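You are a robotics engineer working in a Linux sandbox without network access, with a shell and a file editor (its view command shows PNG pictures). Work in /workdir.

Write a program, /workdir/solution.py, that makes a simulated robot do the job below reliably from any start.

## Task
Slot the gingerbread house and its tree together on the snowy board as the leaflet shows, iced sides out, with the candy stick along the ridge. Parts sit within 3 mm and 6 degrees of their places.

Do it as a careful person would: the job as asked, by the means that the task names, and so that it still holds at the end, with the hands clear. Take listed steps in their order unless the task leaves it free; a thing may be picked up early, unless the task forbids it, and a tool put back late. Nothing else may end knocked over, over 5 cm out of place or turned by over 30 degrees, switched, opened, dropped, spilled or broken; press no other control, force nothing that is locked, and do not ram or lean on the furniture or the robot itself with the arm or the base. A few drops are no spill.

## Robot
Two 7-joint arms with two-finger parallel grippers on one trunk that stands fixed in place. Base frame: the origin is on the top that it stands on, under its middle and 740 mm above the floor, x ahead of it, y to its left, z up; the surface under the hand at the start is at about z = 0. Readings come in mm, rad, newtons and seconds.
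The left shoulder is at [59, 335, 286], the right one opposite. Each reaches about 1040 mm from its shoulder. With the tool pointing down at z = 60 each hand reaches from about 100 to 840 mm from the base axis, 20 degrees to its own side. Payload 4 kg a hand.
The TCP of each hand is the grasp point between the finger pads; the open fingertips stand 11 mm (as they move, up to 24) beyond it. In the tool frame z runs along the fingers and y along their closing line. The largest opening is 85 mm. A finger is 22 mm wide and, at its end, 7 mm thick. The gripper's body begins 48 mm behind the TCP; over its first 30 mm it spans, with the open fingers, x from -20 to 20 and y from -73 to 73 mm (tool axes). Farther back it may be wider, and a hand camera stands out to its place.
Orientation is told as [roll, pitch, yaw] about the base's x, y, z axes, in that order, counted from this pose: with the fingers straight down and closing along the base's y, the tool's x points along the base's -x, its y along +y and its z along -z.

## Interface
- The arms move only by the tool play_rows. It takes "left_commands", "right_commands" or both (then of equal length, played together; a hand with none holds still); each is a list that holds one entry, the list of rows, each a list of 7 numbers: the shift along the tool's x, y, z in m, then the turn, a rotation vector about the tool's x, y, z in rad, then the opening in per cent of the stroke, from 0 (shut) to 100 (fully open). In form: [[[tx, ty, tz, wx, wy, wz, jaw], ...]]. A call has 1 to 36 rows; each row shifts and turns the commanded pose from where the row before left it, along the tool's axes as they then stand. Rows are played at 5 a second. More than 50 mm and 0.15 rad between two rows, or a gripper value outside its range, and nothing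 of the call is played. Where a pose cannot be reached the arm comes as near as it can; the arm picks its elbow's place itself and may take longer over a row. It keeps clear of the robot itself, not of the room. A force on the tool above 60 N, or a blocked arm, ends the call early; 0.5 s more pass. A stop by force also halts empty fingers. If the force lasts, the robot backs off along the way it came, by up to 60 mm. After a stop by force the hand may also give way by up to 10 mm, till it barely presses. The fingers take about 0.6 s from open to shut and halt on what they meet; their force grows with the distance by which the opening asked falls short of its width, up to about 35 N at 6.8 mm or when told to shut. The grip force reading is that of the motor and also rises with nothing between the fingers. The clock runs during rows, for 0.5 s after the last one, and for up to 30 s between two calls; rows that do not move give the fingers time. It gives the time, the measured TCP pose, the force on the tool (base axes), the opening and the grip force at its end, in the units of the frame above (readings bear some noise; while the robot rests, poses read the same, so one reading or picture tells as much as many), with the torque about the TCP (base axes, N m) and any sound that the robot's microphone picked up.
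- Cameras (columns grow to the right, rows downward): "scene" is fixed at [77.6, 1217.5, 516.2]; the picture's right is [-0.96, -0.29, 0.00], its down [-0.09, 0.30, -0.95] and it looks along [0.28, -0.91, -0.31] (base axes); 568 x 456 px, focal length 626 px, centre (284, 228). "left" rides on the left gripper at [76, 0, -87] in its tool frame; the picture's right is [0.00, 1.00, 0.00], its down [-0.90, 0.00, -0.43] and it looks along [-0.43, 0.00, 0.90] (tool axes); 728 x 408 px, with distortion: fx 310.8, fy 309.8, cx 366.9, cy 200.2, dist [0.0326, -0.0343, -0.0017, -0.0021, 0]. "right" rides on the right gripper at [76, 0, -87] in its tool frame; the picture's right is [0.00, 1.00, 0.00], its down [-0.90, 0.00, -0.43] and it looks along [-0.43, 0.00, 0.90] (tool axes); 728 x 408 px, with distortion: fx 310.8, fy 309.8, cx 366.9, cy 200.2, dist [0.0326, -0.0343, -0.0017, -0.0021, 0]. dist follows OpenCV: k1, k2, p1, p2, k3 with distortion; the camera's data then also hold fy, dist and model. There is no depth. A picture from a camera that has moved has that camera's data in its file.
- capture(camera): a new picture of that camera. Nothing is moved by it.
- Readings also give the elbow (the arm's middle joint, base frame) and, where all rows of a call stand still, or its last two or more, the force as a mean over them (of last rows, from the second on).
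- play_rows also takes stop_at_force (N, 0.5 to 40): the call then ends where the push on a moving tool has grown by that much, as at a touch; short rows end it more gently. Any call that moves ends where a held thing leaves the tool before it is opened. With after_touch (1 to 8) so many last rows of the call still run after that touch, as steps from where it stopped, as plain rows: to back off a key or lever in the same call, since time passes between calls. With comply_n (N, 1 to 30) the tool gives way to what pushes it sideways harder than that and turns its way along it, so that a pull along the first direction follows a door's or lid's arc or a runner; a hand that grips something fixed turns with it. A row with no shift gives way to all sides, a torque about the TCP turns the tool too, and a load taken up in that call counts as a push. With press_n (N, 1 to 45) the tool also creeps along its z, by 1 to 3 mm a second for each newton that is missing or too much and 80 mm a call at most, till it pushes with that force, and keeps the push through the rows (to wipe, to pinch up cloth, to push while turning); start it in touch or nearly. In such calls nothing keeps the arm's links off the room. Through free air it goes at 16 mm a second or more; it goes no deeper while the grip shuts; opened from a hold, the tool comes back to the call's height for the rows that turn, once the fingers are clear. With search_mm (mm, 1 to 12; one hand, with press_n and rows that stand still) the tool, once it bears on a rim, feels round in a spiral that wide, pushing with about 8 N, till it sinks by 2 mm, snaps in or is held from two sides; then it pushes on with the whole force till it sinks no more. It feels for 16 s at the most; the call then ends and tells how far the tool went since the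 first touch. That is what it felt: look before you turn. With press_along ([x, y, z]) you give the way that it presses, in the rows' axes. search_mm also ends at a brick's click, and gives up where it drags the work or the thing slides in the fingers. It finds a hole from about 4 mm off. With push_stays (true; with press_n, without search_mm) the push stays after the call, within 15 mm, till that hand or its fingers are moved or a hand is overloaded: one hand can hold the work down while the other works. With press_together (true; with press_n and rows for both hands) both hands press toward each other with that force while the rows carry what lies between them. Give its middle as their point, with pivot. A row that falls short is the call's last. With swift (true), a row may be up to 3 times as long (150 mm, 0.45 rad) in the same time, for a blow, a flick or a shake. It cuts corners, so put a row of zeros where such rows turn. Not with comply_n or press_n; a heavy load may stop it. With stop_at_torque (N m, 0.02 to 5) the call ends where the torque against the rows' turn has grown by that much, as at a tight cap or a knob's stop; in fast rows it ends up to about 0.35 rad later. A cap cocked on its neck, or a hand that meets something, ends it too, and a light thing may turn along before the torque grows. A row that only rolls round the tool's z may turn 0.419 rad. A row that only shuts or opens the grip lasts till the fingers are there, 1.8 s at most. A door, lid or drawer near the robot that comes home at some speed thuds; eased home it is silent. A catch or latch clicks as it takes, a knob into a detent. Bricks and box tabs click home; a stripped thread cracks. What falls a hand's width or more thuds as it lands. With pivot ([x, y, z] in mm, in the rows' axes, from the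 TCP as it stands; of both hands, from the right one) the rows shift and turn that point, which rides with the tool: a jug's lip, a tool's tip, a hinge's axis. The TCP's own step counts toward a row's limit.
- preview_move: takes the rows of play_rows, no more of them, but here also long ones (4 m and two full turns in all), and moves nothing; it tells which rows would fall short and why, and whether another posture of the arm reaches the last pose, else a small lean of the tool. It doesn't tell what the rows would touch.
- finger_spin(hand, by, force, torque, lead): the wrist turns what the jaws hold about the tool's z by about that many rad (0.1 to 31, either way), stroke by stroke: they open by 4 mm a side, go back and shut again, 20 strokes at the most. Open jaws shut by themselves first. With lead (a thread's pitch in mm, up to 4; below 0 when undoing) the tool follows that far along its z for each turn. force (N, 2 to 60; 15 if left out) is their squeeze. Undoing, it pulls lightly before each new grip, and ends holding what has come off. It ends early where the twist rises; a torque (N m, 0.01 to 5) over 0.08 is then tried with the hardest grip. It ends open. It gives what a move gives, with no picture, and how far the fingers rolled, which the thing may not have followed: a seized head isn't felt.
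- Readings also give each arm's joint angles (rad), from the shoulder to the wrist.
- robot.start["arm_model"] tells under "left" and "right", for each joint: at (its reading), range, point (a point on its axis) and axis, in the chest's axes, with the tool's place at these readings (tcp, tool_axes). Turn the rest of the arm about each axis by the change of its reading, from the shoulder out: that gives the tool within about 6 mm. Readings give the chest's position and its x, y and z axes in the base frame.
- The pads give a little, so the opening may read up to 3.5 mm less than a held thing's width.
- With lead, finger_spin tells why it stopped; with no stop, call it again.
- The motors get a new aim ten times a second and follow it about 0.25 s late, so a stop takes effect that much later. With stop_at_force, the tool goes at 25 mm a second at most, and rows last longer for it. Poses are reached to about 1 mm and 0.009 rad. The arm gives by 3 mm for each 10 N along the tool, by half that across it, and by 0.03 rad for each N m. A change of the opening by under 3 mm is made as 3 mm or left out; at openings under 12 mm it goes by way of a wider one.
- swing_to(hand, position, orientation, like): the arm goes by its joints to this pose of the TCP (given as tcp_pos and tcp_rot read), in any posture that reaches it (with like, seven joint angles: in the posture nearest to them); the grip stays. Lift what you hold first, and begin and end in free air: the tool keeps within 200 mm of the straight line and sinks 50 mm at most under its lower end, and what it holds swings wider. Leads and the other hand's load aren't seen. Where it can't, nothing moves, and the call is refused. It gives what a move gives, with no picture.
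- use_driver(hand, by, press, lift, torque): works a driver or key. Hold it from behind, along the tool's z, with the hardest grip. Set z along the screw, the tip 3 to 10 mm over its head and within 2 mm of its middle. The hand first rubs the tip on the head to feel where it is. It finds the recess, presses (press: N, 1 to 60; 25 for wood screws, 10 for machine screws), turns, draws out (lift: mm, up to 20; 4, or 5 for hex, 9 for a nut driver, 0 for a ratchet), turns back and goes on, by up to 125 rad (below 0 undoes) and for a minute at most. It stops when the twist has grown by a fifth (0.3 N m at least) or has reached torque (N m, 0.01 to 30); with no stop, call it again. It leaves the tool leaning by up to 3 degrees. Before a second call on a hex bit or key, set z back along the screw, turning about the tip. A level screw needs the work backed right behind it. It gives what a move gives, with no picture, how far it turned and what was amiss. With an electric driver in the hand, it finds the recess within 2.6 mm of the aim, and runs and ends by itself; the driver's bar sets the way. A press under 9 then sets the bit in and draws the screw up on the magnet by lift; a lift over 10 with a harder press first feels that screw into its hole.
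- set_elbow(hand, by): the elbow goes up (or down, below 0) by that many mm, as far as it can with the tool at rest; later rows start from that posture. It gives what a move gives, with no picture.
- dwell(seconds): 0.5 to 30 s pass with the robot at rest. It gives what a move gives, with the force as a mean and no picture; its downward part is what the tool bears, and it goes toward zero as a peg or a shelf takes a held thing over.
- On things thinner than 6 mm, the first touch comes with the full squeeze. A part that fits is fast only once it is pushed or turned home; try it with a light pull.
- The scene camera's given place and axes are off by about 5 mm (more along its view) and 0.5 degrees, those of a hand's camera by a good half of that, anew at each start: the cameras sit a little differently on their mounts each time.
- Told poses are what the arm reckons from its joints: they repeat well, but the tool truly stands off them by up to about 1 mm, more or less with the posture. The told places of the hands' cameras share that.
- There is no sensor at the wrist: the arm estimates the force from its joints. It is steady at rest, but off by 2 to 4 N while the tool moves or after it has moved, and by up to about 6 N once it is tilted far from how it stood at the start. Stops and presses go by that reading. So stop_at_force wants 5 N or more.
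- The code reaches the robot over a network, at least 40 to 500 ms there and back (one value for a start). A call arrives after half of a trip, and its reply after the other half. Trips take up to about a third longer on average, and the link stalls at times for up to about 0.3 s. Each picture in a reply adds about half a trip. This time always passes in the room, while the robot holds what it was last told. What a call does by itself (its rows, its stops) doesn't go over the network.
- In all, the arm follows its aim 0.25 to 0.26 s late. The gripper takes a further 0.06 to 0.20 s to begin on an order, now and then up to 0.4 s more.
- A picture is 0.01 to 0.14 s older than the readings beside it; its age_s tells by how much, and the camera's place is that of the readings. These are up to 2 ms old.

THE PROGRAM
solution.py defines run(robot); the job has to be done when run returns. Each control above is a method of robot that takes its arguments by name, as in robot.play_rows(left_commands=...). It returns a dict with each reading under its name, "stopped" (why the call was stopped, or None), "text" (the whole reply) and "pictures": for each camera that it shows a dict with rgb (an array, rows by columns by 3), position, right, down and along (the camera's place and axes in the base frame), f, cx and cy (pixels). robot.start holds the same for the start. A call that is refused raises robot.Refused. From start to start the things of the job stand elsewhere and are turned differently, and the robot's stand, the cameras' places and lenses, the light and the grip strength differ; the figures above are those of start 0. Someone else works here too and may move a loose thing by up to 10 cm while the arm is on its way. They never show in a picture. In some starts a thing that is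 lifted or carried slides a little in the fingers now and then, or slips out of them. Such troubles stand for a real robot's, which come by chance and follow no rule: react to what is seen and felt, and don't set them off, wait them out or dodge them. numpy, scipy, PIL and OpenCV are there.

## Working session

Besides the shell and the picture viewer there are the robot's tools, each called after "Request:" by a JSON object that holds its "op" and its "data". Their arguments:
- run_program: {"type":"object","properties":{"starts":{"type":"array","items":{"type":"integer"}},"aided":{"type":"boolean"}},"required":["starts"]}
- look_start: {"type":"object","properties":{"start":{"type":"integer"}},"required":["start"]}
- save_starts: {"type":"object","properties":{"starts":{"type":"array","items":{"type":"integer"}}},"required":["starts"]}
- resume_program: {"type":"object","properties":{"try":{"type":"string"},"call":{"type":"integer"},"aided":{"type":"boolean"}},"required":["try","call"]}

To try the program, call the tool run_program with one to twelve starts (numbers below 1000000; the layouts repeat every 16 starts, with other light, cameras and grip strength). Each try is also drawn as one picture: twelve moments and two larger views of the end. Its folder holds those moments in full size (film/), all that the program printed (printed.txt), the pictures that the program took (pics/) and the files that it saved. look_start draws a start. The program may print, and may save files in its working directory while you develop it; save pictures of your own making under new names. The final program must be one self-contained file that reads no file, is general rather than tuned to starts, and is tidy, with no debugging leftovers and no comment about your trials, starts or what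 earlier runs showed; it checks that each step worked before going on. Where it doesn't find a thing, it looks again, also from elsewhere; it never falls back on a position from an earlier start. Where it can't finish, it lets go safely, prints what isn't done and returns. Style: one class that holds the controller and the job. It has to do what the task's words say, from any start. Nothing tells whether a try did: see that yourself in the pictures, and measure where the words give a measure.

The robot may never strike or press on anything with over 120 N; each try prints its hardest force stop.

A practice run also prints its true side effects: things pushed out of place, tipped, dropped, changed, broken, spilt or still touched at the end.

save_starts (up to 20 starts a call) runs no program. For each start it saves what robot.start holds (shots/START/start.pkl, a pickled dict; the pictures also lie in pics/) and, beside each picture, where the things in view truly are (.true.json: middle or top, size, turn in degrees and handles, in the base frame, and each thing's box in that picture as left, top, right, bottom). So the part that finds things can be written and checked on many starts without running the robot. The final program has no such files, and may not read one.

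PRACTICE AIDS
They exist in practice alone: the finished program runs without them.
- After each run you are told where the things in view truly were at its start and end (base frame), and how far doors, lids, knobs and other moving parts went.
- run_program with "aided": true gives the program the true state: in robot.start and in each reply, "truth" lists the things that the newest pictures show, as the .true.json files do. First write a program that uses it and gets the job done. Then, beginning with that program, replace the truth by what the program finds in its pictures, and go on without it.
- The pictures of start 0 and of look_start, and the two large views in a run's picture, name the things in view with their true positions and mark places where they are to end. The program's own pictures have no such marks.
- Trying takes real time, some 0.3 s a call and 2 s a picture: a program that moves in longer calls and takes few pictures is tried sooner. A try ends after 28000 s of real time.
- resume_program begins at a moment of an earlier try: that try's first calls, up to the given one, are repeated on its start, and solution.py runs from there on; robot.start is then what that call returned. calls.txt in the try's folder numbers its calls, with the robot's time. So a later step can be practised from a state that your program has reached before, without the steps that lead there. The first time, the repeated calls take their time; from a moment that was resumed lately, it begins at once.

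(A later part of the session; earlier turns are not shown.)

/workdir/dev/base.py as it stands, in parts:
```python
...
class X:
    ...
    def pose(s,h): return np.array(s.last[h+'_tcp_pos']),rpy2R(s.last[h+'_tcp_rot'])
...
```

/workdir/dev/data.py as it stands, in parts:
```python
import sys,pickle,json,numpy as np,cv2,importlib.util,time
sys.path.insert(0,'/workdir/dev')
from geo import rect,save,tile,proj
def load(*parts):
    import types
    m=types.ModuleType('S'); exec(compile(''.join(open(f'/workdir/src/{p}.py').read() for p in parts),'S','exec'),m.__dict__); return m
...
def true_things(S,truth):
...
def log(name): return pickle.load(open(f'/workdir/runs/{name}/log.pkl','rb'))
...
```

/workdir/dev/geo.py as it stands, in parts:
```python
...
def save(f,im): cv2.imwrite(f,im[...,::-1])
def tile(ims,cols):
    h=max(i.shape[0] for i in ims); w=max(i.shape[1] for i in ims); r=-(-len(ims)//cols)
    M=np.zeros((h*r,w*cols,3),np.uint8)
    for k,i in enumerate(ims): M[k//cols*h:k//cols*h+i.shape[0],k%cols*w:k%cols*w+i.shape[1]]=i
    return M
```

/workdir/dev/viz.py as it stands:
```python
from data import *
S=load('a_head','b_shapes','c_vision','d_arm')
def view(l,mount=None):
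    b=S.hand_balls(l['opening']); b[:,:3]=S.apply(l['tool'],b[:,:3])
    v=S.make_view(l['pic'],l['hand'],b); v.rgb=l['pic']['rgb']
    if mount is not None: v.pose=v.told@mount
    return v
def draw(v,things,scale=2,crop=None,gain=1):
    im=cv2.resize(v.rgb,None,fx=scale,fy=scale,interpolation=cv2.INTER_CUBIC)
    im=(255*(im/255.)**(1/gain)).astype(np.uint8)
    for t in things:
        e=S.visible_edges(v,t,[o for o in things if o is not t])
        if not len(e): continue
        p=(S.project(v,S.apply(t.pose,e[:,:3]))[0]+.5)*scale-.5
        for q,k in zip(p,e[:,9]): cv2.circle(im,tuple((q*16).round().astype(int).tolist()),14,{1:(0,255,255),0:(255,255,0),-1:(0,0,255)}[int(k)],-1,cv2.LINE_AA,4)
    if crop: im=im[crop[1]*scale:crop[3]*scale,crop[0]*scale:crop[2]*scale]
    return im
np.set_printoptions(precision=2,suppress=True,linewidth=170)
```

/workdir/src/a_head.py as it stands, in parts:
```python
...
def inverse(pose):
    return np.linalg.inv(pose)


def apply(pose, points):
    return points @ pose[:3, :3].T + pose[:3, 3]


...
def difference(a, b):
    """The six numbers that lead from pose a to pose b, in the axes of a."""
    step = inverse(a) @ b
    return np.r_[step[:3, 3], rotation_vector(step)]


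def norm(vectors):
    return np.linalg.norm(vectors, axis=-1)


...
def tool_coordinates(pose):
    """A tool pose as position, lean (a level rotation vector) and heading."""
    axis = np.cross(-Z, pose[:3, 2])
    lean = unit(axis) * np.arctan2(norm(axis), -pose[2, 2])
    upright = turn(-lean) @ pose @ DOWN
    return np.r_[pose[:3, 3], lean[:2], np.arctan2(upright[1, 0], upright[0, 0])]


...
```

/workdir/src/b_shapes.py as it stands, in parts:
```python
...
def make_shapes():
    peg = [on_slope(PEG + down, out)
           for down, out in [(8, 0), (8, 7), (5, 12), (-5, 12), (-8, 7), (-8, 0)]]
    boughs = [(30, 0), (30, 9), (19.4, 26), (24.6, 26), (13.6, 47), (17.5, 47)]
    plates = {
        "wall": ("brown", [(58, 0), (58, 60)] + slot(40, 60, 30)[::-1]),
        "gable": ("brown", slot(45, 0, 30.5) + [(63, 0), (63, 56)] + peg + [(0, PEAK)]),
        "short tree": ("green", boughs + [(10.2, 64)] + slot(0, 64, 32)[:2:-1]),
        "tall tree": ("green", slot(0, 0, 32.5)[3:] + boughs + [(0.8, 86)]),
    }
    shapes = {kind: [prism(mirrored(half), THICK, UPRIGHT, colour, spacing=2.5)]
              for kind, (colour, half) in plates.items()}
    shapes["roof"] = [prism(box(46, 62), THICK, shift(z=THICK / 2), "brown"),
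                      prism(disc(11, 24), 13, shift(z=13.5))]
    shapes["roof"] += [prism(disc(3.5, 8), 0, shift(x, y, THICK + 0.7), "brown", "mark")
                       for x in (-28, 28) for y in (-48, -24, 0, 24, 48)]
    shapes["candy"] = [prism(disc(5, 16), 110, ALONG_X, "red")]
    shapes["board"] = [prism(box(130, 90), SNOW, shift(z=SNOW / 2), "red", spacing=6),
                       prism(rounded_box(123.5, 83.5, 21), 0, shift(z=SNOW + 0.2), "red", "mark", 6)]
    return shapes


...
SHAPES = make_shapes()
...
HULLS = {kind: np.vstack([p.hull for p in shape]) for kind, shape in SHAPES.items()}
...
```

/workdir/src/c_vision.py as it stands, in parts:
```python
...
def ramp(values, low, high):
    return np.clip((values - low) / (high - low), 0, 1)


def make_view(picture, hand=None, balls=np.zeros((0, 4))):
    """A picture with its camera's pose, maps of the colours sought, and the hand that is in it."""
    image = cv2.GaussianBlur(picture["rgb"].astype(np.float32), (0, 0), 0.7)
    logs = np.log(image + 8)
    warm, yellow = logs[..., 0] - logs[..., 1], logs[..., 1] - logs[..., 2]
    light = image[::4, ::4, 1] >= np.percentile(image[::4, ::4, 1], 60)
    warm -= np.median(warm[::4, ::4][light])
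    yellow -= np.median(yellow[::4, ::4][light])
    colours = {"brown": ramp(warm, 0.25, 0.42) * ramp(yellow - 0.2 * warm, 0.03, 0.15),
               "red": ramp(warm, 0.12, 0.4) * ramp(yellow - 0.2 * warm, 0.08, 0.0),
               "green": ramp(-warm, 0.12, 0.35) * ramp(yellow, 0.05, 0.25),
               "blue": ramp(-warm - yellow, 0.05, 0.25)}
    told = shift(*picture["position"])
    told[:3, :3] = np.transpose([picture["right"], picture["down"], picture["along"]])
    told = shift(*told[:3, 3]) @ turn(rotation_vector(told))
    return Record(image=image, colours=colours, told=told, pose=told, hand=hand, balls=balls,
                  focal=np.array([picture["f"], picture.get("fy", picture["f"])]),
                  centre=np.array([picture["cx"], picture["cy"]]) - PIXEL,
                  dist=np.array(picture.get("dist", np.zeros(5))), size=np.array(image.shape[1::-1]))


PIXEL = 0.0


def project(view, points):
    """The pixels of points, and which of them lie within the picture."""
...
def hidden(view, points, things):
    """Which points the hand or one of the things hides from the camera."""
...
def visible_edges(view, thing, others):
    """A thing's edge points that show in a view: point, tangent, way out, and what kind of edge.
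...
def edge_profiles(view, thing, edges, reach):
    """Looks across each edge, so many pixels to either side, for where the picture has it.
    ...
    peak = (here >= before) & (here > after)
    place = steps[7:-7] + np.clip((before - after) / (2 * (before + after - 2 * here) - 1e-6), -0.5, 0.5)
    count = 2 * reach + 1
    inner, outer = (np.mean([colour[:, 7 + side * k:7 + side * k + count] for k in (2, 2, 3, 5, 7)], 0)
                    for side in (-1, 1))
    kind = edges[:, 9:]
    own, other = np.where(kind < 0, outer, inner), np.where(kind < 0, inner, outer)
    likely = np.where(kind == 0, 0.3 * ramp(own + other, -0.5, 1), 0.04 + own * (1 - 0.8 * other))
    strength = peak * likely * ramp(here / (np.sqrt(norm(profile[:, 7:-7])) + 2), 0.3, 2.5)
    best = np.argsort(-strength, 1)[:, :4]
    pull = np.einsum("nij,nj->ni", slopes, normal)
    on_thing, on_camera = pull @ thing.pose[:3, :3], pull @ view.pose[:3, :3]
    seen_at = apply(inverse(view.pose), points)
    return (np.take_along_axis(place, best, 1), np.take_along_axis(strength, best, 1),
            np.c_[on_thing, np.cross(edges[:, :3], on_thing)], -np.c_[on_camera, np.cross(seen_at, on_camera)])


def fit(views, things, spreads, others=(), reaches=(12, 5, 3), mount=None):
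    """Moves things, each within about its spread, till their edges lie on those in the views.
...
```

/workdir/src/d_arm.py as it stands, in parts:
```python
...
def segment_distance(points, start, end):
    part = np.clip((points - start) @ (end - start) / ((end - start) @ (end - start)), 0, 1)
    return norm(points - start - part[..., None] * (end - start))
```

View /tmp/a.png

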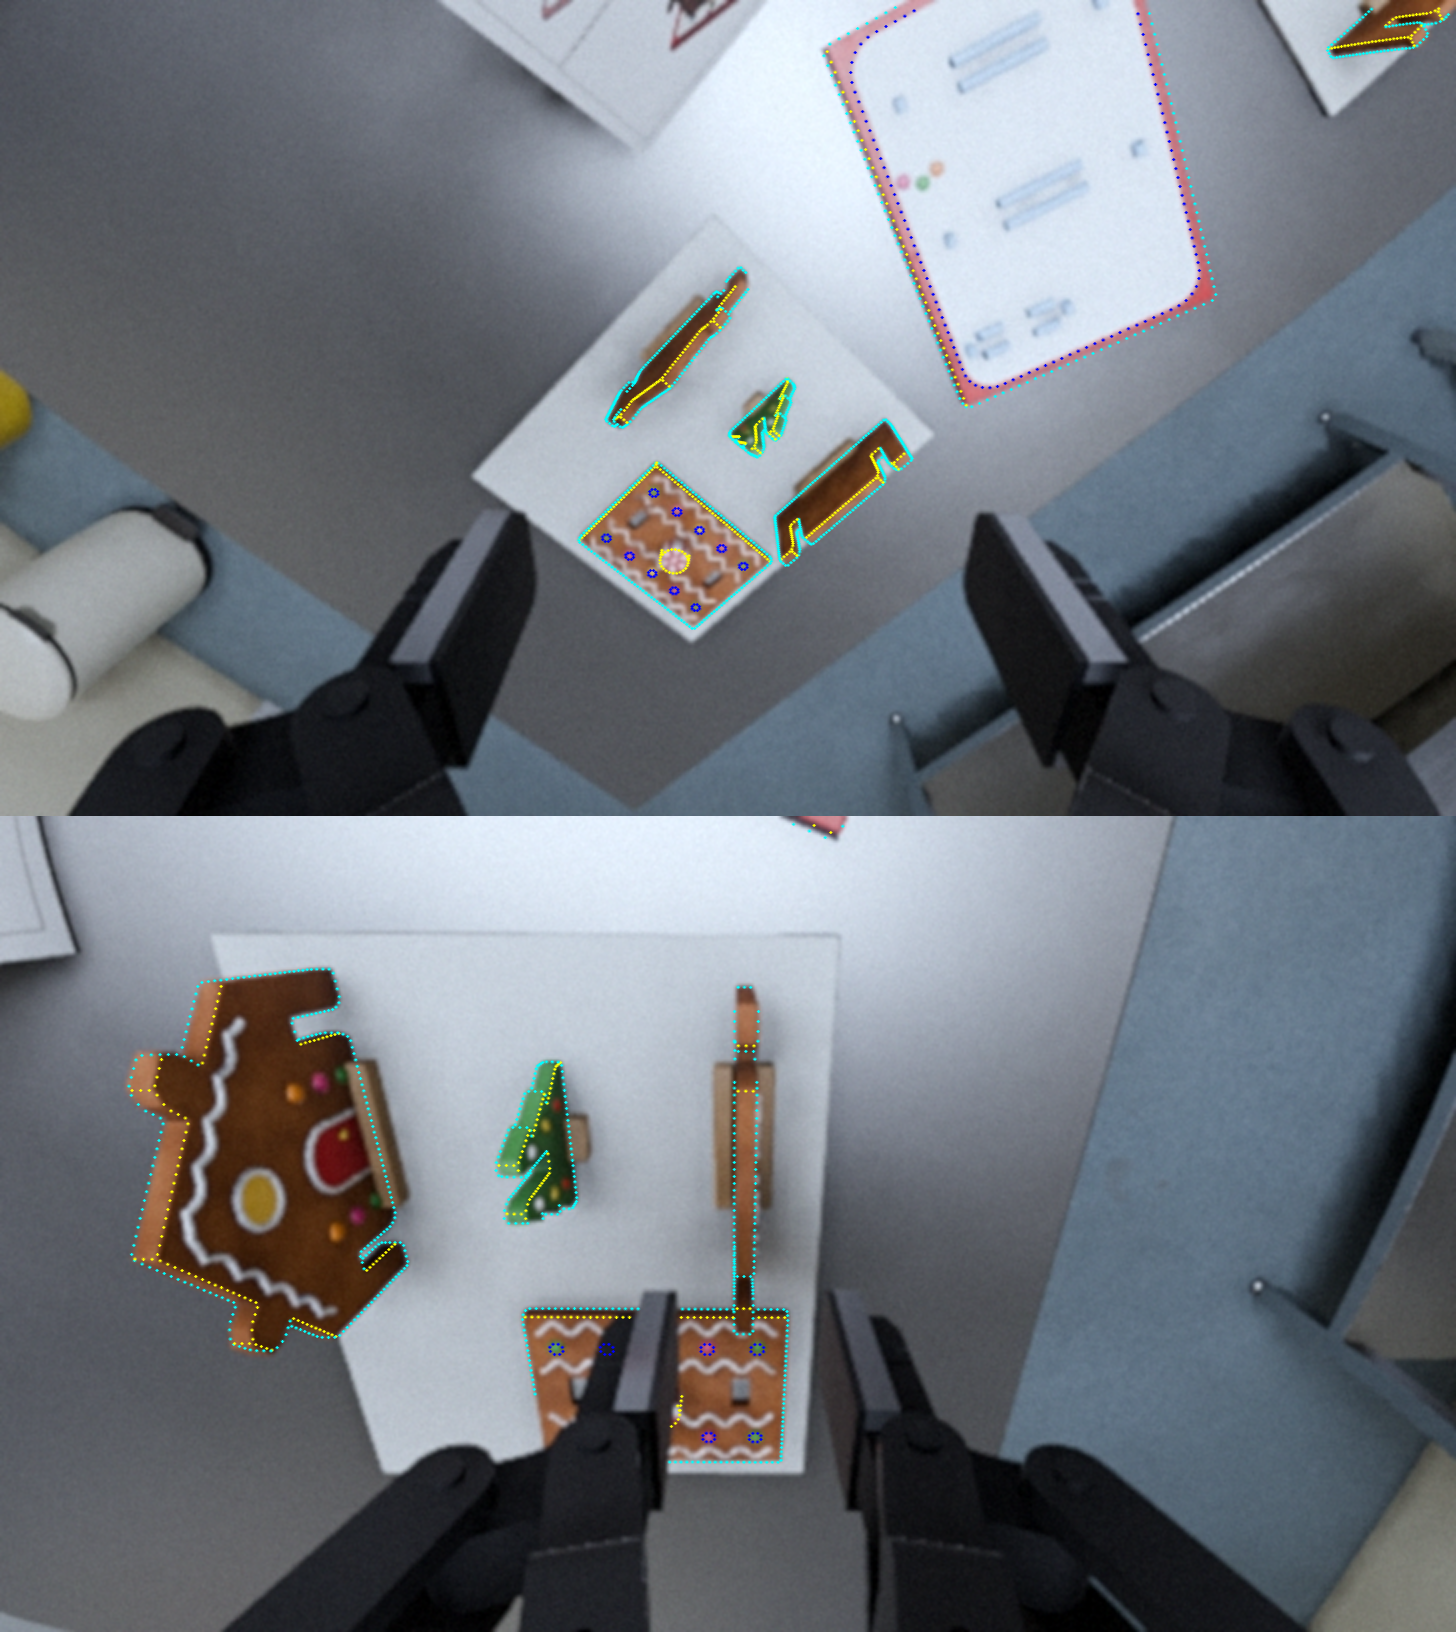

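```bash
cd /workdir; cat > /tmp/v4.py <<'E'
import sys; sys.path.insert(0,'/workdir/dev')
from viz import *
M={}
for px in (0,0.5):
  S.PIXEL=px
  for s in (1,3,5,6):
    L=log(f'006_start{s}'); hand=L[4]['hand']
    seen={}
    for l in L[:5]:
        for t in l['truth']: seen[(t['name'],tuple(t['centre']))]=t
    T=[t for t in true_things(S,seen.values()) if t.kind in('board','roof','tall tree','short tree')]; P0=[t.pose for t in T]
    V=[view(l) for l in L[:17] if l['hand']==hand and 'shut' not in l['tag']]
    m=S.fit(V,T,[[5,5,.2,.002,.002,.05]]*len(T),mount=np.eye(4),reaches=(14,8,4,3))
    print(px,s,'mount',S.difference(np.eye(4),m)*np.repeat([1,1/S.DEG],3),'support',np.mean([t.support for t in T]).round(3),'headings',[int(S.tool_coordinates(l['tool'])[5]/S.DEG) for l in L[:17] if l['hand']==hand and 'shut' not in l['tag']])
    print('    ',' '.join(str((t.pose-p)[:3,3]) for t,p in zip(T,P0)))
    M[px,s]=m
    if px==0.5:
      b=T[[t.kind for t in T].index('board')]; P=b.pose
      for v in V:
        b.pose=P; S.fit([v],[b],[[5,5,5,.02,.02,.05]],reaches=(5,3))
        if b.shown>80: print('        ',b.shown,round(b.support,2),S.difference(P,b.pose)*np.repeat([1,1/S.DEG],3))
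pickle.dump(M,open('/tmp/M.pkl','wb'))
E
python3 /tmp/v4.py
```

```text
0 1 mount [-3.33  0.01 -3.56  0.23  0.25 -0.24] support 0.803 headings [0, 0, -43, -43, -62, -62, -45, -45, 117, 117, 134, 134]
     [-0.5  -2.28 -1.  ] [ 0.48 -3.08  0.02] [-0.02 -2.97  0.12] [-0.43 -1.03  0.22] [-0.59 -1.99  0.59]
0 3 mount [ 2.95 -0.79 -1.21 -0.25 -0.13  0.08] support 0.812 headings [0, 0, 45, 45, 27, 27, 44, 45, -151, -152, -134, -134]
     [-0.13  0.77 -0.56] [ 0.09 -1.02 -0.19] [0.04 0.47 0.25] [1.17 2.12 0.12] [-0.21  0.75  0.38]
0 5 mount [ 1.45 -0.73 -5.22 -0.06 -0.08 -0.3 ] support 0.81 headings [0, 0, -90, -89, -99, -99, -90, -90, 81, 81, 89, 89]
     [ 2.07 -1.3  -1.06] [ 1.69 -2.41  0.06] [ 1.26 -1.6   0.09] [ 2.08 -0.15  0.34] [ 1.77 -0.91  0.55]
0 6 mount [ 2.83 -1.24 -3.47 -0.45  0.25 -0.01] support 0.806 headings [0, 0, -45, -44, 41, 40, -44, -44, -139, -138, 135, 135]
     [ 0.99  1.61 -1.48] [1.63 1.47 0.3 ] [0.31 1.46 0.58] [0.29 2.44 0.33] [-0.01  1.12  0.35]
0.5 1 mount [-3.43 -0.01 -3.48  0.31  0.19 -0.24] support 0.801 headings [0, 0, -43, -43, -62, -62, -45, -45, 117, 117, 134, 134]
     [-0.5  -2.26 -1.01] [ 0.5  -2.99  0.01] [-0.02 -2.9   0.15] [-0.44 -1.    0.18] [-0.58 -2.    0.57]
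         243 0.97 [ 0.68 -0.12 -1.62 -0.2   0.28  0.12]
         221 1.0 [-0.06  1.44 -1.47 -0.66 -0.01 -0.06]
         224 0.8 [ 0.12  0.15 -0.12 -0.12  0.04 -0.  ]
         263 0.83 [ 0.01  0.53 -0.44 -0.06  0.02  0.02]
         156 0.7 [ 0.08 -1.65 -0.54  0.15  0.04  0.01]
         83 0.69 [ 0.69 -0.96  0.17  0.15 -0.32  0.51]
         202 0.76 [ 0.75  0.85  1.87 -0.95  0.97  0.23]
         260 0.9 [-0.06  0.09 -0.28 -0.55 -0.05  0.06]
0.5 3 mount [ 2.83 -0.95 -1.16 -0.2  -0.18  0.11] support 0.814 headings [0, 0, 45, 45, 27, 27, 44, 45, -151, -152, -134, -134]
     [-0.13  0.76 -0.61] [-0.03 -0.81 -0.13] [0.05 0.46 0.24] [1.17 2.11 0.12] [-0.2   0.76  0.37]
         254 0.96 [ 0.17  0.45 -1.18 -0.27  0.32  0.  ]
         269 1.0 [ 0.69 -1.1  -2.42  0.14 -0.16 -0.02]
         144 0.63 [-0.72  0.91 -0.16 -0.36 -0.26 -0.13]
         225 0.96 [-0.18  1.27  0.01 -0.2  -0.13 -0.02]
         261 0.88 [ 0.33 -0.08 -0.72 -0.4   0.15  0.01]
         205 0.85 [-0.22 -0.05  0.22  0.25  0.03 -0.03]
         261 0.95 [-0.09  0.68 -0.41 -0.06 -0.2  -0.04]
         158 0.71 [ 0.56 -1.4  -0.08  0.02 -0.31  0.17]
         134 0.73 [ 0.01 -0.62  0.19  0.35 -0.01 -0.07]
0.5 5 mount [ 1.33 -0.86 -5.18  0.01 -0.12 -0.31] support 0.809 headings [0, 0, -90, -89, -99, -99, -90, -90, 81, 81, 89, 89]
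     [ 2.07 -1.24 -1.05] [ 1.78 -2.34  0.08] [ 1.31 -1.51  0.12] [ 2.06 -0.09  0.29] [ 1.76 -0.9   0.52]
         248 0.94 [ 0.02  0.18 -0.55 -0.84  0.28  0.05]
         214 1.0 [-1.05  0.51 -0.2  -0.97 -0.33 -0.2 ]
         228 0.82 [ 0.44 -0.62 -0.22  0.04  0.35 -0.25]
         261 0.83 [ 0.31  0.17 -0.35  0.07  0.14 -0.08]
         201 0.86 [ 0.1   0.86  0.26 -0.57 -0.03 -0.04]
         260 0.93 [-0.18  0.66 -0.92 -0.3  -0.41 -0.2 ]
0.5 6 mount [ 2.77 -1.29 -3.44 -0.37  0.19 -0.02] support 0.812 headings [0, 0, -45, -44, 41, 40, -44, -44, -139, -138, 135, 135]
     [ 0.97  1.61 -1.45] [1.77 1.49 0.27] [0.28 1.52 0.58] [0.27 2.48 0.31] [0.01 1.12 0.34]
         240 0.99 [ 0.17 -1.32 -1.56  0.16 -0.14 -0.06]
         249 1.0 [ 0.49 -0.06 -0.39  0.66  0.13 -0.08]
         225 0.91 [-0.04  0.04 -0.54 -0.04 -0.05 -0.15]
         262 0.86 [-0.2   0.63 -1.12 -0.13 -0.03 -0.05]
         88 0.95 [-2.44  0.83 -0.99 -0.04 -0.19 -0.14]
         199 0.88 [-0.42  1.18  0.56 -0.72 -0.11 -0.2 ]
         262 0.95 [-0.39  0.97 -0.83 -0.48 -0.63 -0.25]
         146 0.98 [ 1.63 -1.06  0.26  0.08  0.06 -0.21]
         140 0.94 [ 1.62 -1.05  0.4   0.13 -0.07 -0.15]
```

```bash
cd /workdir; cat > /tmp/v5.py <<'E'
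import sys; sys.path.insert(0,'/workdir/dev')
from viz import *
for s in (1,5):
    L=log(f'006_start{s}'); ref=None
    for l in L[1:36:2]:
        v=view(l); c=S.inverse(l['tool'])@v.told
        ref=c if ref is None else ref
        print(s,l['tag'],l['hand'],int(S.tool_coordinates(l['tool'])[5]/S.DEG),c[:3,3],S.difference(ref,c)[3:]/S.DEG,l['pic']['age_s'],[round(l['pic'][k],1) for k in('f','fy','cx','cy')])
E
python3 /tmp/v5.py
```

```text
1 survey right 0 [ 76.34  -1.25 -86.29] [ 0. -0. -0.] 0.072 [310.8, 309.8, 366.9, 200.2]
1 survey right 0 [ 77.56  -0.81 -86.34] [-0.42  0.1  -0.02] 0.072 [310.8, 309.8, 366.9, 200.2]
1 wall low right -43 [ 76.24  -2.03 -86.04] [-0.37  0.08  0.05] 0.082 [310.8, 309.8, 366.9, 200.2]
1 wall carried right -62 [ 76.14  -1.68 -86.11] [-0.22  0.09 -0.18] 0.09 [310.8, 309.8, 366.9, 200.2]
1 wall high right -45 [ 76.05  -2.36 -86.25] [-0.1   0.11  0.04] 0.095 [310.8, 309.8, 366.9, 200.2]
1 wall shut right -45 [ 76.21  -1.92 -85.99] [-0.37  0.05  0.1 ] 0.098 [310.8, 309.8, 366.9, 200.2]
1 wall out right 117 [ 77.15   1.79 -85.63] [-0.25  0.07  0.04] 0.094 [310.8, 309.8, 366.9, 200.2]
1 gable low right 134 [ 76.46   1.92 -86.5 ] [-0.24  0.1   0.04] 0.074 [310.8, 309.8, 366.9, 200.2]
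1 gable carried right 179 [ 74.95   1.43 -85.95] [-0.2   0.08  0.02] 0.082 [310.8, 309.8, 366.9, 200.2]
1 dropped right 179 [ 75.33   1.5  -85.8 ] [-0.32  0.2   0.  ] 0.09 [310.8, 309.8, 366.9, 200.2]
1 gable low right 136 [ 76.35   1.64 -86.1 ] [-0.26  0.11  0.11] 0.099 [310.8, 309.8, 366.9, 200.2]
1 gable carried right 26 [ 77.96  -1.05 -85.65] [-0.2   0.23 -0.04] 0.086 [310.8, 309.8, 366.9, 200.2]
1 roof high right 135 [ 76.73   1.64 -86.45] [-0.22  0.05 -0.01] 0.101 [310.8, 309.8, 366.9, 200.2]
1 roof shut right 134 [ 76.9    2.03 -85.98] [-0.2   0.12  0.09] 0.072 [310.8, 309.8, 366.9, 200.2]
1 roof near right -153 [ 74.49   0.88 -86.76] [-0.24  0.17  0.06] 0.091 [310.8, 309.8, 366.9, 200.2]
1 roof high right -43 [ 76.54  -1.19 -85.96] [-0.42  0.04  0.09] 0.094 [310.8, 309.8, 366.9, 200.2]
1 roof shut right -43 [ 76.14  -1.97 -85.6 ] [-0.26  0.12  0.01] 0.091 [310.8, 309.8, 366.9, 200.2]
1 roof near right 26 [ 77.38  -0.62 -85.09] [-0.18  0.01  0.01] 0.08 [310.8, 309.8, 366.9, 200.2]
5 survey right 0 [ 73.75  -1.52 -86.7 ] [ 0. -0.  0.] 0.046 [310.8, 309.8, 366.9, 200.2]
5 survey right 0 [ 75.21  -0.8  -86.02] [-0.67 -0.31  0.02] 0.052 [310.8, 309.8, 366.9, 200.2]
5 wall low right -89 [ 75.3    1.16 -85.9 ] [-0.33 -0.13 -0.01] 0.05 [310.8, 309.8, 366.9, 200.2]
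5 wall carried right -99 [ 76.56   2.05 -85.29] [-0.71 -0.36 -0.12] 0.055 [310.8, 309.8, 366.9, 200.2]
5 wall high right -90 [ 75.57   1.78 -85.65] [-0.32 -0.26 -0.08] 0.04 [310.8, 309.8, 366.9, 200.2]
5 wall shut right -90 [ 75.47   1.61 -86.05] [-0.33 -0.16 -0.02] 0.047 [310.8, 309.8, 366.9, 200.2]
5 wall out right 81 [ 77.07  -1.98 -85.79] [-0.32 -0.19  0.01] 0.023 [310.8, 309.8, 366.9, 200.2]
5 gable low right 89 [ 77.15  -1.34 -86.21] [-0.19 -0.22  0.01] 0.024 [310.8, 309.8, 366.9, 200.2]
5 gable carried right 170 [ 78.29   0.79 -85.66] [-0.26 -0.06  0.11] 0.043 [310.8, 309.8, 366.9, 200.2]
5 gable high right -90 [ 75.53   2.03 -86.15] [-0.39 -0.31  0.04] 0.039 [310.8, 309.8, 366.9, 200.2]
5 gable shut right -90 [ 75.53   1.83 -85.65] [-0.34 -0.26 -0.06] 0.025 [310.8, 309.8, 366.9, 200.2]
5 gable out right 170 [ 78.59   0.12 -85.94] [-0.38 -0.09 -0.01] 0.034 [310.8, 309.8, 366.9, 200.2]
5 roof low right 164 [ 78.31   0.21 -86.  ] [-0.32 -0.17 -0.04] 0.05 [310.8, 309.8, 366.9, 200.2]
5 roof carried right 170 [ 77.62   0.23 -84.95] [-0.49 -0.18 -0.04] 0.033 [310.8, 309.8, 366.9, 200.2]
5 roof out right 170 [ 76.68   0.41 -84.88] [-0.24 -0.17 -0.1 ] 0.033 [310.8, 309.8, 366.9, 200.2]
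5 roof low right 89 [ 77.56  -1.91 -86.01] [-0.26 -0.19 -0.02] 0.028 [310.8, 309.8, 366.9, 200.2]
5 roof carried right -8 [ 74.3   -0.73 -85.78] [-0.27 -0.2  -0.13] 0.032 [310.8, 309.8, 366.9, 200.2]
5 roof out right -9 [ 74.21  -0.58 -86.5 ] [-0.21 -0.24 -0.07] 0.028 [310.8, 309.8, 366.9, 200.2]
```

```bash
cd /workdir; cat >> dev/viz.py <<'E'
def fixlog(name):
    L=log(name)
    for hand in ('left','right'):
        own=[l for l in L if l['hand']==hand]
        if len(own)<8: continue
        A=np.vstack([np.c_[np.eye(3),l['tool'][:3,:3]] for l in own]); b=np.concatenate([np.array(l['pic']['position'])-l['tool'][:3,3] for l in own])
        x=np.linalg.lstsq(A,b,rcond=None)[0]; W=x[:3]
        for l in own: l['pic']['position']=np.array(l['pic']['position'])-W*[1,1,1]
        L[0]['W'+hand]=x
    return L
E
sed -i 's/L=log(f/L=fixlog(f/; s/if b.shown>80: print/if b.shown>180 and s==5: print/' /tmp/v4.py; sed -i "s/^    M\[px,s\]=m/    M[px,s]=m; print('     W',L[0]['W'+hand])/" /tmp/v4.py; sed -i "s/,'headings'.*$/)/" /tmp/v4.py; python3 /tmp/v4.py
```

```text
0 1 mount [-3.31 -0.39 -2.76  0.22  0.24 -0.22] support 0.804
     [ 0.66 -0.88 -0.99] [ 1.62 -1.69  0.01] [ 1.12 -1.57  0.12] [0.76 0.42 0.23] [ 0.57 -0.55  0.59]
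     W [ -1.16  -1.43  -0.9   76.32   0.03 -86.87]
0 3 mount [ 2.95 -0.39 -1.98 -0.24 -0.13  0.09] support 0.81
     [-0.45 -0.12 -0.55] [-0.13 -2.01 -0.22] [-0.27 -0.41  0.24] [0.84 1.19 0.11] [-0.53 -0.15  0.39]
     W [  0.33   0.9    0.84  76.37  -0.05 -86.53]
0 5 mount [ 1.46 -1.1  -4.47 -0.06 -0.08 -0.29] support 0.812
     [ 0.38 -0.54 -1.05] [-0.06 -1.67  0.08] [-0.46 -0.85  0.07] [0.41 0.62 0.35] [ 0.09 -0.11  0.56]
     W [  1.69  -0.79  -0.83  76.36  -0.04 -86.74]
0 6 mount [ 2.85 -1.29 -3.37 -0.45  0.25 -0.01] support 0.809
     [ 0.29  0.32 -1.48] [0.96 0.16 0.31] [-0.37  0.16  0.57] [-0.38  1.14  0.32] [-0.68 -0.17  0.35]
     W [  0.67   1.3   -0.12  76.33  -0.03 -86.15]
0.5 1 mount [-3.41 -0.4  -2.69  0.3   0.19 -0.22] support 0.803
     [ 0.66 -0.86 -0.99] [ 1.65 -1.6   0.01] [ 1.13 -1.49  0.14] [0.75 0.45 0.19] [ 0.57 -0.57  0.58]
     W [ -1.16  -1.43  -0.9   76.32   0.03 -86.87]
0.5 3 mount [ 2.85 -0.54 -1.93 -0.19 -0.18  0.12] support 0.814
     [-0.45 -0.13 -0.6 ] [-0.23 -1.81 -0.17] [-0.27 -0.41  0.24] [0.85 1.18 0.12] [-0.53 -0.15  0.39]
     W [  0.33   0.9    0.84  76.37  -0.05 -86.53]
0.5 5 mount [ 1.34 -1.22 -4.43 -0.   -0.13 -0.3 ] support 0.813
     [ 0.38 -0.47 -1.04] [ 0.02 -1.59  0.09] [-0.41 -0.75  0.1 ] [0.4  0.69 0.31] [ 0.09 -0.1   0.52]
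     W [  1.69  -0.79  -0.83  76.36  -0.04 -86.74]
         250 0.93 [-0.07  0.16 -0.55 -0.83  0.26  0.04]
         214 1.0 [-1.02  0.53 -0.19 -0.98 -0.34 -0.2 ]
         229 0.83 [ 0.4  -0.65 -0.22  0.04  0.32 -0.25]
         263 0.83 [ 0.3   0.17 -0.35  0.06  0.13 -0.09]
         200 0.86 [ 0.17  0.9   0.41 -0.53  0.07 -0.05]
         259 0.95 [-0.18  0.7  -0.93 -0.3  -0.41 -0.2 ]
0.5 6 mount [ 2.78 -1.35 -3.33 -0.38  0.19 -0.02] support 0.815
     [ 0.28  0.32 -1.45] [1.1  0.2  0.27] [-0.39  0.23  0.58] [-0.4   1.18  0.31] [-0.66 -0.17  0.34]
     W [  0.67   1.3   -0.12  76.33  -0.03 -86.15]
```

```bash
cd /workdir; cat > /tmp/v6.py <<'E'
import sys; sys.path.insert(0,'/workdir/dev')
from viz import *
M=pickle.load(open('/tmp/M.pkl','rb'))
best={}
for s in (1,3,5,6):
    L=fixlog(f'006_start{s}'); hand=L[4]['hand']
    for i,l in enumerate(L):
        if l['hand']!=hand or not any(k in l['tag'] for k in('high','low','shut')): continue
        v=view(l,M[0,s]); T=true_things(S,l['truth'])
        for t in T:
            if t.kind in S.PLATES and t.t['tilt']<2:
                c=S.apply(t.pose,S.HULLS[t.kind].mean(0)); d=v.pose[:3,3]-c
                px,ok=S.project(v,S.apply(t.pose,S.HULLS[t.kind]))
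                if not ok.all(): continue
                if S.hidden(v,S.apply(t.pose,S.HULLS[t.kind]),[o for o in T if o is not t]).mean()>0.15: continue
                area=abs(cv2.contourArea(px[:len(px)//2].astype(np.float32)))
                best.setdefault(t.kind,[]).append((area,s,i,v,t,T))
ims=[]
for k in ('gable','wall','short tree','tall tree'):
    for area,s,i,v,t,T in sorted(best[k],key=lambda a:-a[0])[:2]:
        S.fit([v],[t],[[2,2,1,.02,.01,.03]],T,reaches=(6,3,3)); print(k,s,i,int(area),round(t.support,2))
        side=np.sign(S.apply(S.inverse(t.pose),v.pose[:3,3])[1]); w=68 if k in('gable','wall') else 34; h={'gable':114,'wall':66,'short tree':70,'tall tree':92}[k]; sc=5
        U,Vv=np.meshgrid(np.arange(-w,w,1/sc),np.arange(h,-4,-1/sc))
        P=S.apply(t.pose,np.stack([U,0*U+side*3.5,Vv],-1)); im=cv2.remap(v.rgb,S.project(v,P)[0].astype(np.float32),None,cv2.INTER_CUBIC)
        im=(255*(im/255.)**.65).astype(np.uint8); c=S.SHAPES[k][0].corners
        cv2.polylines(im,[(np.c_[(c[:,0]+w)*sc,(h-c[:,1])*sc]*16).astype(np.int32)],True,(0,255,255),1,cv2.LINE_AA,4); ims.append(im)
save('/tmp/a.png',np.vstack([tile(ims[:2],2),tile(ims[2:4],2),tile(ims[4:],4)]))
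E
python3 /tmp/v6.py
```

```text
gable 6 9 15964 0.82
gable 6 4 15646 0.83
wall 1 5 899 0.97
wall 1 10 833 0.9
short tree 6 6 7011 0.85
short tree 5 6 6759 0.78
tall tree 6 11 9692 0.85
tall tree 1 11 9143 0.78
```

View /tmp/a.png

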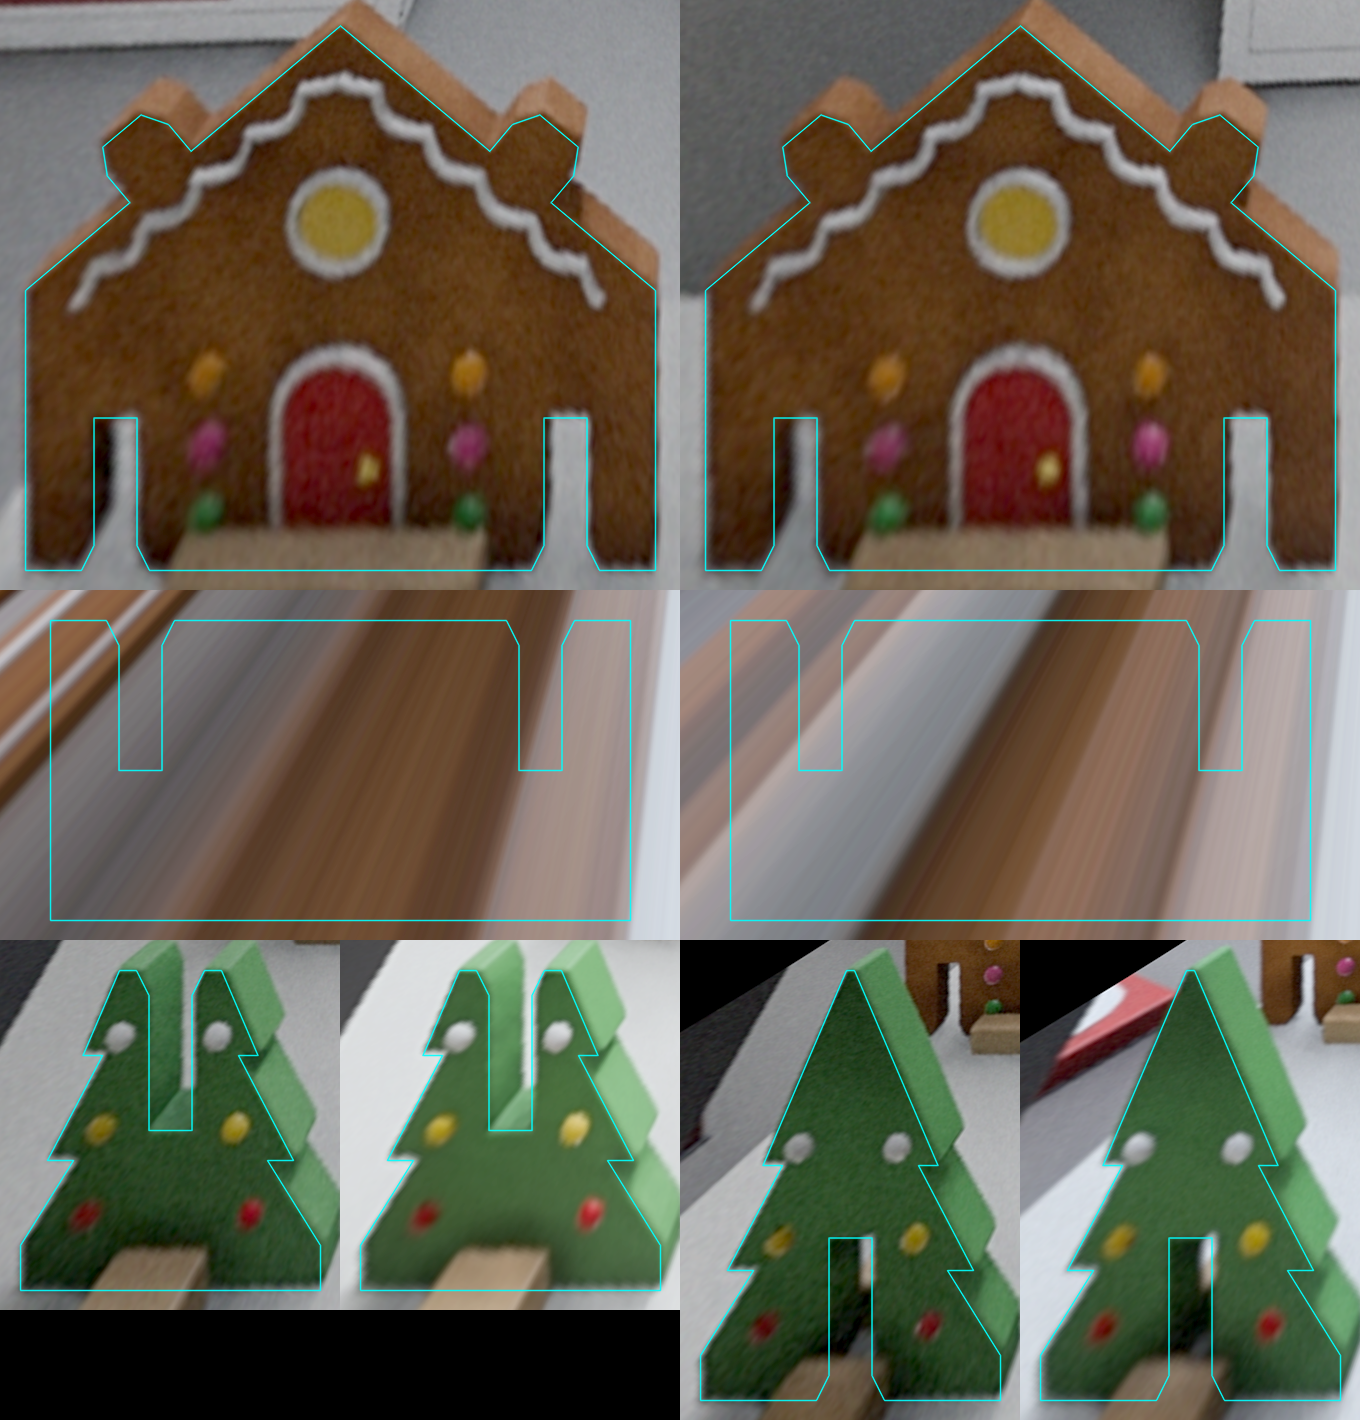

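```bash
cd /workdir; python3 - <<'E'
s=open('src/c_vision.py').read()
s=s.replace('''    image = cv2.GaussianBlur(picture["rgb"].astype(np.float32), (0, 0), 0.7)
    logs = np.log(image + 8)
''','''    image = cv2.GaussianBlur((picture["rgb"].astype(np.float32) / 255) ** GAMMA, (0, 0), 0.7)
    logs = np.log(cv2.GaussianBlur(picture["rgb"].astype(np.float32), (0, 0), 0.7) + 8)
''').replace('PIXEL = 0.0','PIXEL = 0.0\nGAMMA = 2.2')
s=s.replace('''ramp(here / (np.sqrt(norm(profile[:, 7:-7])) + 2), 0.3, 2.5)''','''ramp(here / (norm(profile[:, 7:-7]) ** 0.7 + 0.02), 0.03, 0.3)''')
open('src/c_vision.py','w').write(s)
E
cat > /tmp/v7.py <<'E'
import sys; sys.path.insert(0,'/workdir/dev')
from viz import *
from collections import defaultdict
M={}
for g in map(float,sys.argv[1:]):
  S.GAMMA=g; R=defaultdict(list)
  for s in (1,3,5,6):
    L=fixlog(f'006_start{s}'); hand=L[4]['hand']
    seen={}
    for l in L[:5]:
        for t in l['truth']: seen[(t['name'],tuple(t['centre']))]=t
    T=[t for t in true_things(S,seen.values()) if t.kind in('board','roof','tall tree','short tree')]; P0=[t.pose for t in T]
    V=[view(l) for l in L[:17] if l['hand']==hand and 'shut' not in l['tag']]
    m=S.fit(V,T,[[5,5,.2,.002,.002,.05]]*len(T),mount=np.eye(4),reaches=(14,8,4,3)); M[s]=m
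    print(g,s,'mount',S.difference(np.eye(4),m)*np.repeat([1,1/S.DEG],3),'support',np.mean([t.support for t in T]).round(3),' '.join(str((t.pose-p)[:3,3]) for t,p in zip(T,P0)))
    for l in L[4:26]:
        if l['hand']!=hand or 'carried' in l['tag'] or 'shut' in l['tag']: continue
        v=view(l,m); T=true_things(S,l['truth'])
        for t in T:
            if t.t['tilt']>1 and t.kind!='candy': continue
            S.fit([v],[t],[[1.5,1.5,.3,.005,.003,.02]],T,reaches=(6,3))
            if t.support<.5 or t.shown<30: continue
            e=S.visible_edges(v,t,[o for o in T if o is not t]); pl,st,own,_=S.edge_profiles(v,t,e,4)
            sc=S.norm(own[:,:3])
            for ee,p,q,c in zip(e,pl[:,0],st[:,0],sc):
                if q>.2 and ee[9]!=0 and c>1:
                    R[t.kind,int(ee[9])].append((p,c,*ee[:9]))
  for k,r in R.items():
    r=np.array(r); ok=abs(r[:,0])<2.5; print('  ',k,len(r),'px',np.median(r[ok,0]).round(2),'near',np.median(r[ok&(r[:,1]>1.8),0]).round(2),'sd',r[ok,0].std().round(2))
pickle.dump((M,dict(R)),open('/tmp/M.pkl','wb'))
E
python3 /tmp/v7.py 1.0 1.6 2.2 2>&1 | grep -v Warn
```

```text
1.0 1 mount [-3.33 -0.22 -2.67  0.25  0.25 -0.2 ] support 0.78 [ 0.59 -0.75 -0.88] [ 1.6  -1.72 -0.01] [ 1.17 -1.6   0.09] [0.8  0.41 0.2 ] [ 0.59 -0.54  0.58]
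1.0 3 mount [ 3.03 -0.22 -1.79 -0.23 -0.14  0.07] support 0.79 [-0.25 -0.05 -0.59] [ 0.15 -2.06 -0.2 ] [-0.18 -0.31  0.22] [0.72 1.22 0.12] [-0.53 -0.14  0.43]
1.0 5 mount [ 1.42 -1.03 -4.38 -0.05 -0.07 -0.28] support 0.802 [ 0.39 -0.47 -0.98] [-0.06 -1.6   0.06] [-0.43 -0.85  0.06] [0.4  0.6  0.33] [ 0.1  -0.11  0.53]
1.0 6 mount [ 2.87 -1.2  -3.25 -0.43  0.23 -0.01] support 0.792 [ 0.13  0.1  -1.38] [0.92 0.17 0.29] [-0.4   0.14  0.54] [-0.34  1.06  0.26] [-0.63 -0.18  0.34]
   ('wall', 1) 5342 px -0.25 near -0.18 sd 0.81
   ('gable', 1) 6167 px -0.1 near -0.02 sd 0.74
   ('roof', 1) 2808 px -0.05 near 0.08 sd 0.39
   ('roof', -1) 1101 px -0.2 near 0.1 sd 0.77
   ('short tree', 1) 2285 px -0.29 near -0.21 sd 0.66
   ('board', 1) 2198 px -0.1 near 0.5 sd 0.6
   ('board', -1) 2003 px -0.48 near -1.59 sd 0.66
   ('tall tree', 1) 2878 px -0.19 near -0.17 sd 0.62
   ('candy', 1) 288 px 0.14 near 0.33 sd 0.84
1.6 1 mount [-3.43 -0.42 -2.63  0.21  0.26 -0.21] support 0.798 [ 0.61 -0.72 -1.2 ] [ 1.49 -1.45  0.06] [ 1.2  -1.47  0.21] [0.92 0.36 0.17] [ 0.58 -0.53  0.69]
1.6 3 mount [ 3.04 -0.46 -1.89 -0.25 -0.15  0.11] support 0.802 [-0.46 -0.14 -0.74] [-0.07 -1.9  -0.18] [-0.27 -0.51  0.3 ] [0.79 0.98 0.11] [-0.54 -0.17  0.47]
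1.6 5 mount [ 1.66 -1.71 -4.76 -0.17 -0.09 -0.31] support 0.812 [ 0.42  0.01 -1.06] [ 0.05 -1.58  0.12] [-0.31 -0.59  0.15] [0.62 0.8  0.27] [ 0.05 -0.07  0.49]
1.6 6 mount [ 2.9  -1.3  -3.38 -0.46  0.24 -0.01] support 0.806 [ 0.27  0.28 -1.58] [0.88 0.14 0.31] [-0.33  0.2   0.67] [-0.33  1.06  0.28] [-0.62 -0.21  0.38]
   ('wall', 1) 5479 px -0.15 near -0.12 sd 0.79
   ('gable', 1) 6240 px -0.01 near 0.05 sd 0.75
   ('roof', 1) 2887 px -0.0 near 0.1 sd 0.4
   ('roof', -1) 1215 px -0.24 near 0.17 sd 0.79
   ('short tree', 1) 2338 px -0.17 near -0.16 sd 0.65
   ('board', 1) 2204 px 0.0 near 0.79 sd 0.68
   ('board', -1) 2006 px -0.55 near -1.49 sd 0.63
   ('tall tree', 1) 2891 px -0.1 near -0.1 sd 0.62
   ('candy', 1) 388 px 0.07 near 0.27 sd 0.95
2.2 1 mount [-3.18 -1.15 -3.07  0.09  0.24 -0.25] support 0.8 [ 0.41 -0.39 -1.17] [ 1.55 -1.04  0.15] [ 1.03 -1.04  0.32] [0.87 0.7  0.01] [ 0.53 -0.48  0.6 ]
2.2 3 mount [ 3.07 -0.49 -1.92 -0.25 -0.16  0.11] support 0.796 [-0.44 -0.16 -0.85] [ 0.   -1.96 -0.17] [-0.29 -0.6   0.35] [0.76 0.88 0.11] [-0.54 -0.19  0.53]
2.2 5 mount [ 1.67 -1.82 -4.8  -0.19 -0.09 -0.31] support 0.805 [ 0.41  0.02 -1.16] [ 0.   -1.51  0.12] [-0.25 -0.52  0.21] [0.73 0.78 0.24] [ 0.05 -0.07  0.55]
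2.2 6 mount [ 2.93 -1.31 -3.45 -0.47  0.24 -0.01] support 0.799 [ 0.32  0.39 -1.68] [0.85 0.12 0.3 ] [-0.29  0.23  0.73] [-0.27  1.03  0.28] [-0.57 -0.19  0.43]
   ('wall', 1) 5462 px -0.09 near -0.07 sd 0.78
   ('gable', 1) 6221 px 0.06 near 0.09 sd 0.74
   ('roof', 1) 2914 px 0.04 near 0.13 sd 0.44
   ('roof', -1) 1258 px -0.28 near 0.2 sd 0.83
   ('short tree', 1) 2343 px -0.07 near -0.09 sd 0.66
   ('board', 1) 2201 px 0.03 near 0.71 sd 0.71
   ('board', -1) 2004 px -0.56 near -0.84 sd 0.61
   ('tall tree', 1) 2846 px -0.02 near -0.04 sd 0.62
   ('candy', 1) 396 px 0.05 near 0.08 sd 0.96
```

```bash
cd /workdir; cat > /tmp/v8.py <<'E'
import sys; sys.path.insert(0,'/workdir/dev')
from viz import *
M,R=pickle.load(open('/tmp/M.pkl','rb'))
for k in ('wall','gable','short tree','tall tree'):
    r=np.array(R[k,1]); sol=S.SHAPES[k][0]; loc=S.apply(S.inverse(sol.frame),r[:,2:5]); isside=abs(r[:,6])<.5
    d=np.array([S.segment_distance(np.c_[loc[:,:2],0*loc[:,0]],np.r_[c,0],np.r_[c+s,0]) for c,s in zip(sol.corners,sol.sides)]).argmin(0)
    out=[]
    for i,(c,s) in enumerate(zip(sol.corners,sol.sides)):
        m=(d==i)&isside&(abs(r[:,0])<2.5)
        if m.sum()>12 and (c+s/2)[0]>=-.1: out.append(f'({(c+s/2)[0]:.0f},{(c+s/2)[1]:.0f}):{np.median(r[m,0]/r[m,1]):.2f}')
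    print(k,' '.join(out))
ims=[]
for s,i,crop in ((5,7,(100,0,440,260)),(5,12,(300,0,640,260)),(6,7,(100,0,440,260)),(5,25,(200,40,540,300))):
    L=fixlog(f'006_start{s}'); l=L[i]; v=view(l,M[s]); T=true_things(S,l['truth'])
    for t in T: S.fit([v],[t],[[1.5,1.5,.3,.005,.003,.02]],T,reaches=(6,3))
    ims.append(draw(v,T,2,crop))
save('/tmp/a.png',tile(ims,2))
E
python3 /tmp/v8.py
```

```text
wall (58,30):-0.08 (52,60):-0.11 (46,58):-0.37 (44,42):-0.54 (40,30):0.03 (36,42):-0.17 (34,58):0.01 (0,60):-0.08 (0,0):-0.15
gable (39,2):0.15 (41,18):0.18 (45,30):-0.06 (49,18):-0.14 (51,2):-0.10 (57,0):0.04 (63,28):0.09 (53,65):-0.06 (44,76):-0.06 (47,82):0.10 (44,88):0.24 (37,90):0.05 (32,87):-0.08 (15,96):-0.08 (0,0):0.05
short tree (30,4):-0.07 (25,18):-0.21 (22,26):-0.62 (19,36):-0.10 (16,47):-0.23 (14,56):0.09 (8,64):-0.32 (6,62):-0.13 (4,46):-0.32 (0,0):0.02
tall tree (4,19):-0.16 (6,2):-0.55 (18,0):0.05 (30,4):-0.07 (25,18):-0.20 (22,26):-0.24 (19,36):-0.07 (16,47):-0.32 (9,66):0.08 (0,86):-0.44 (0,32):-0.22
```

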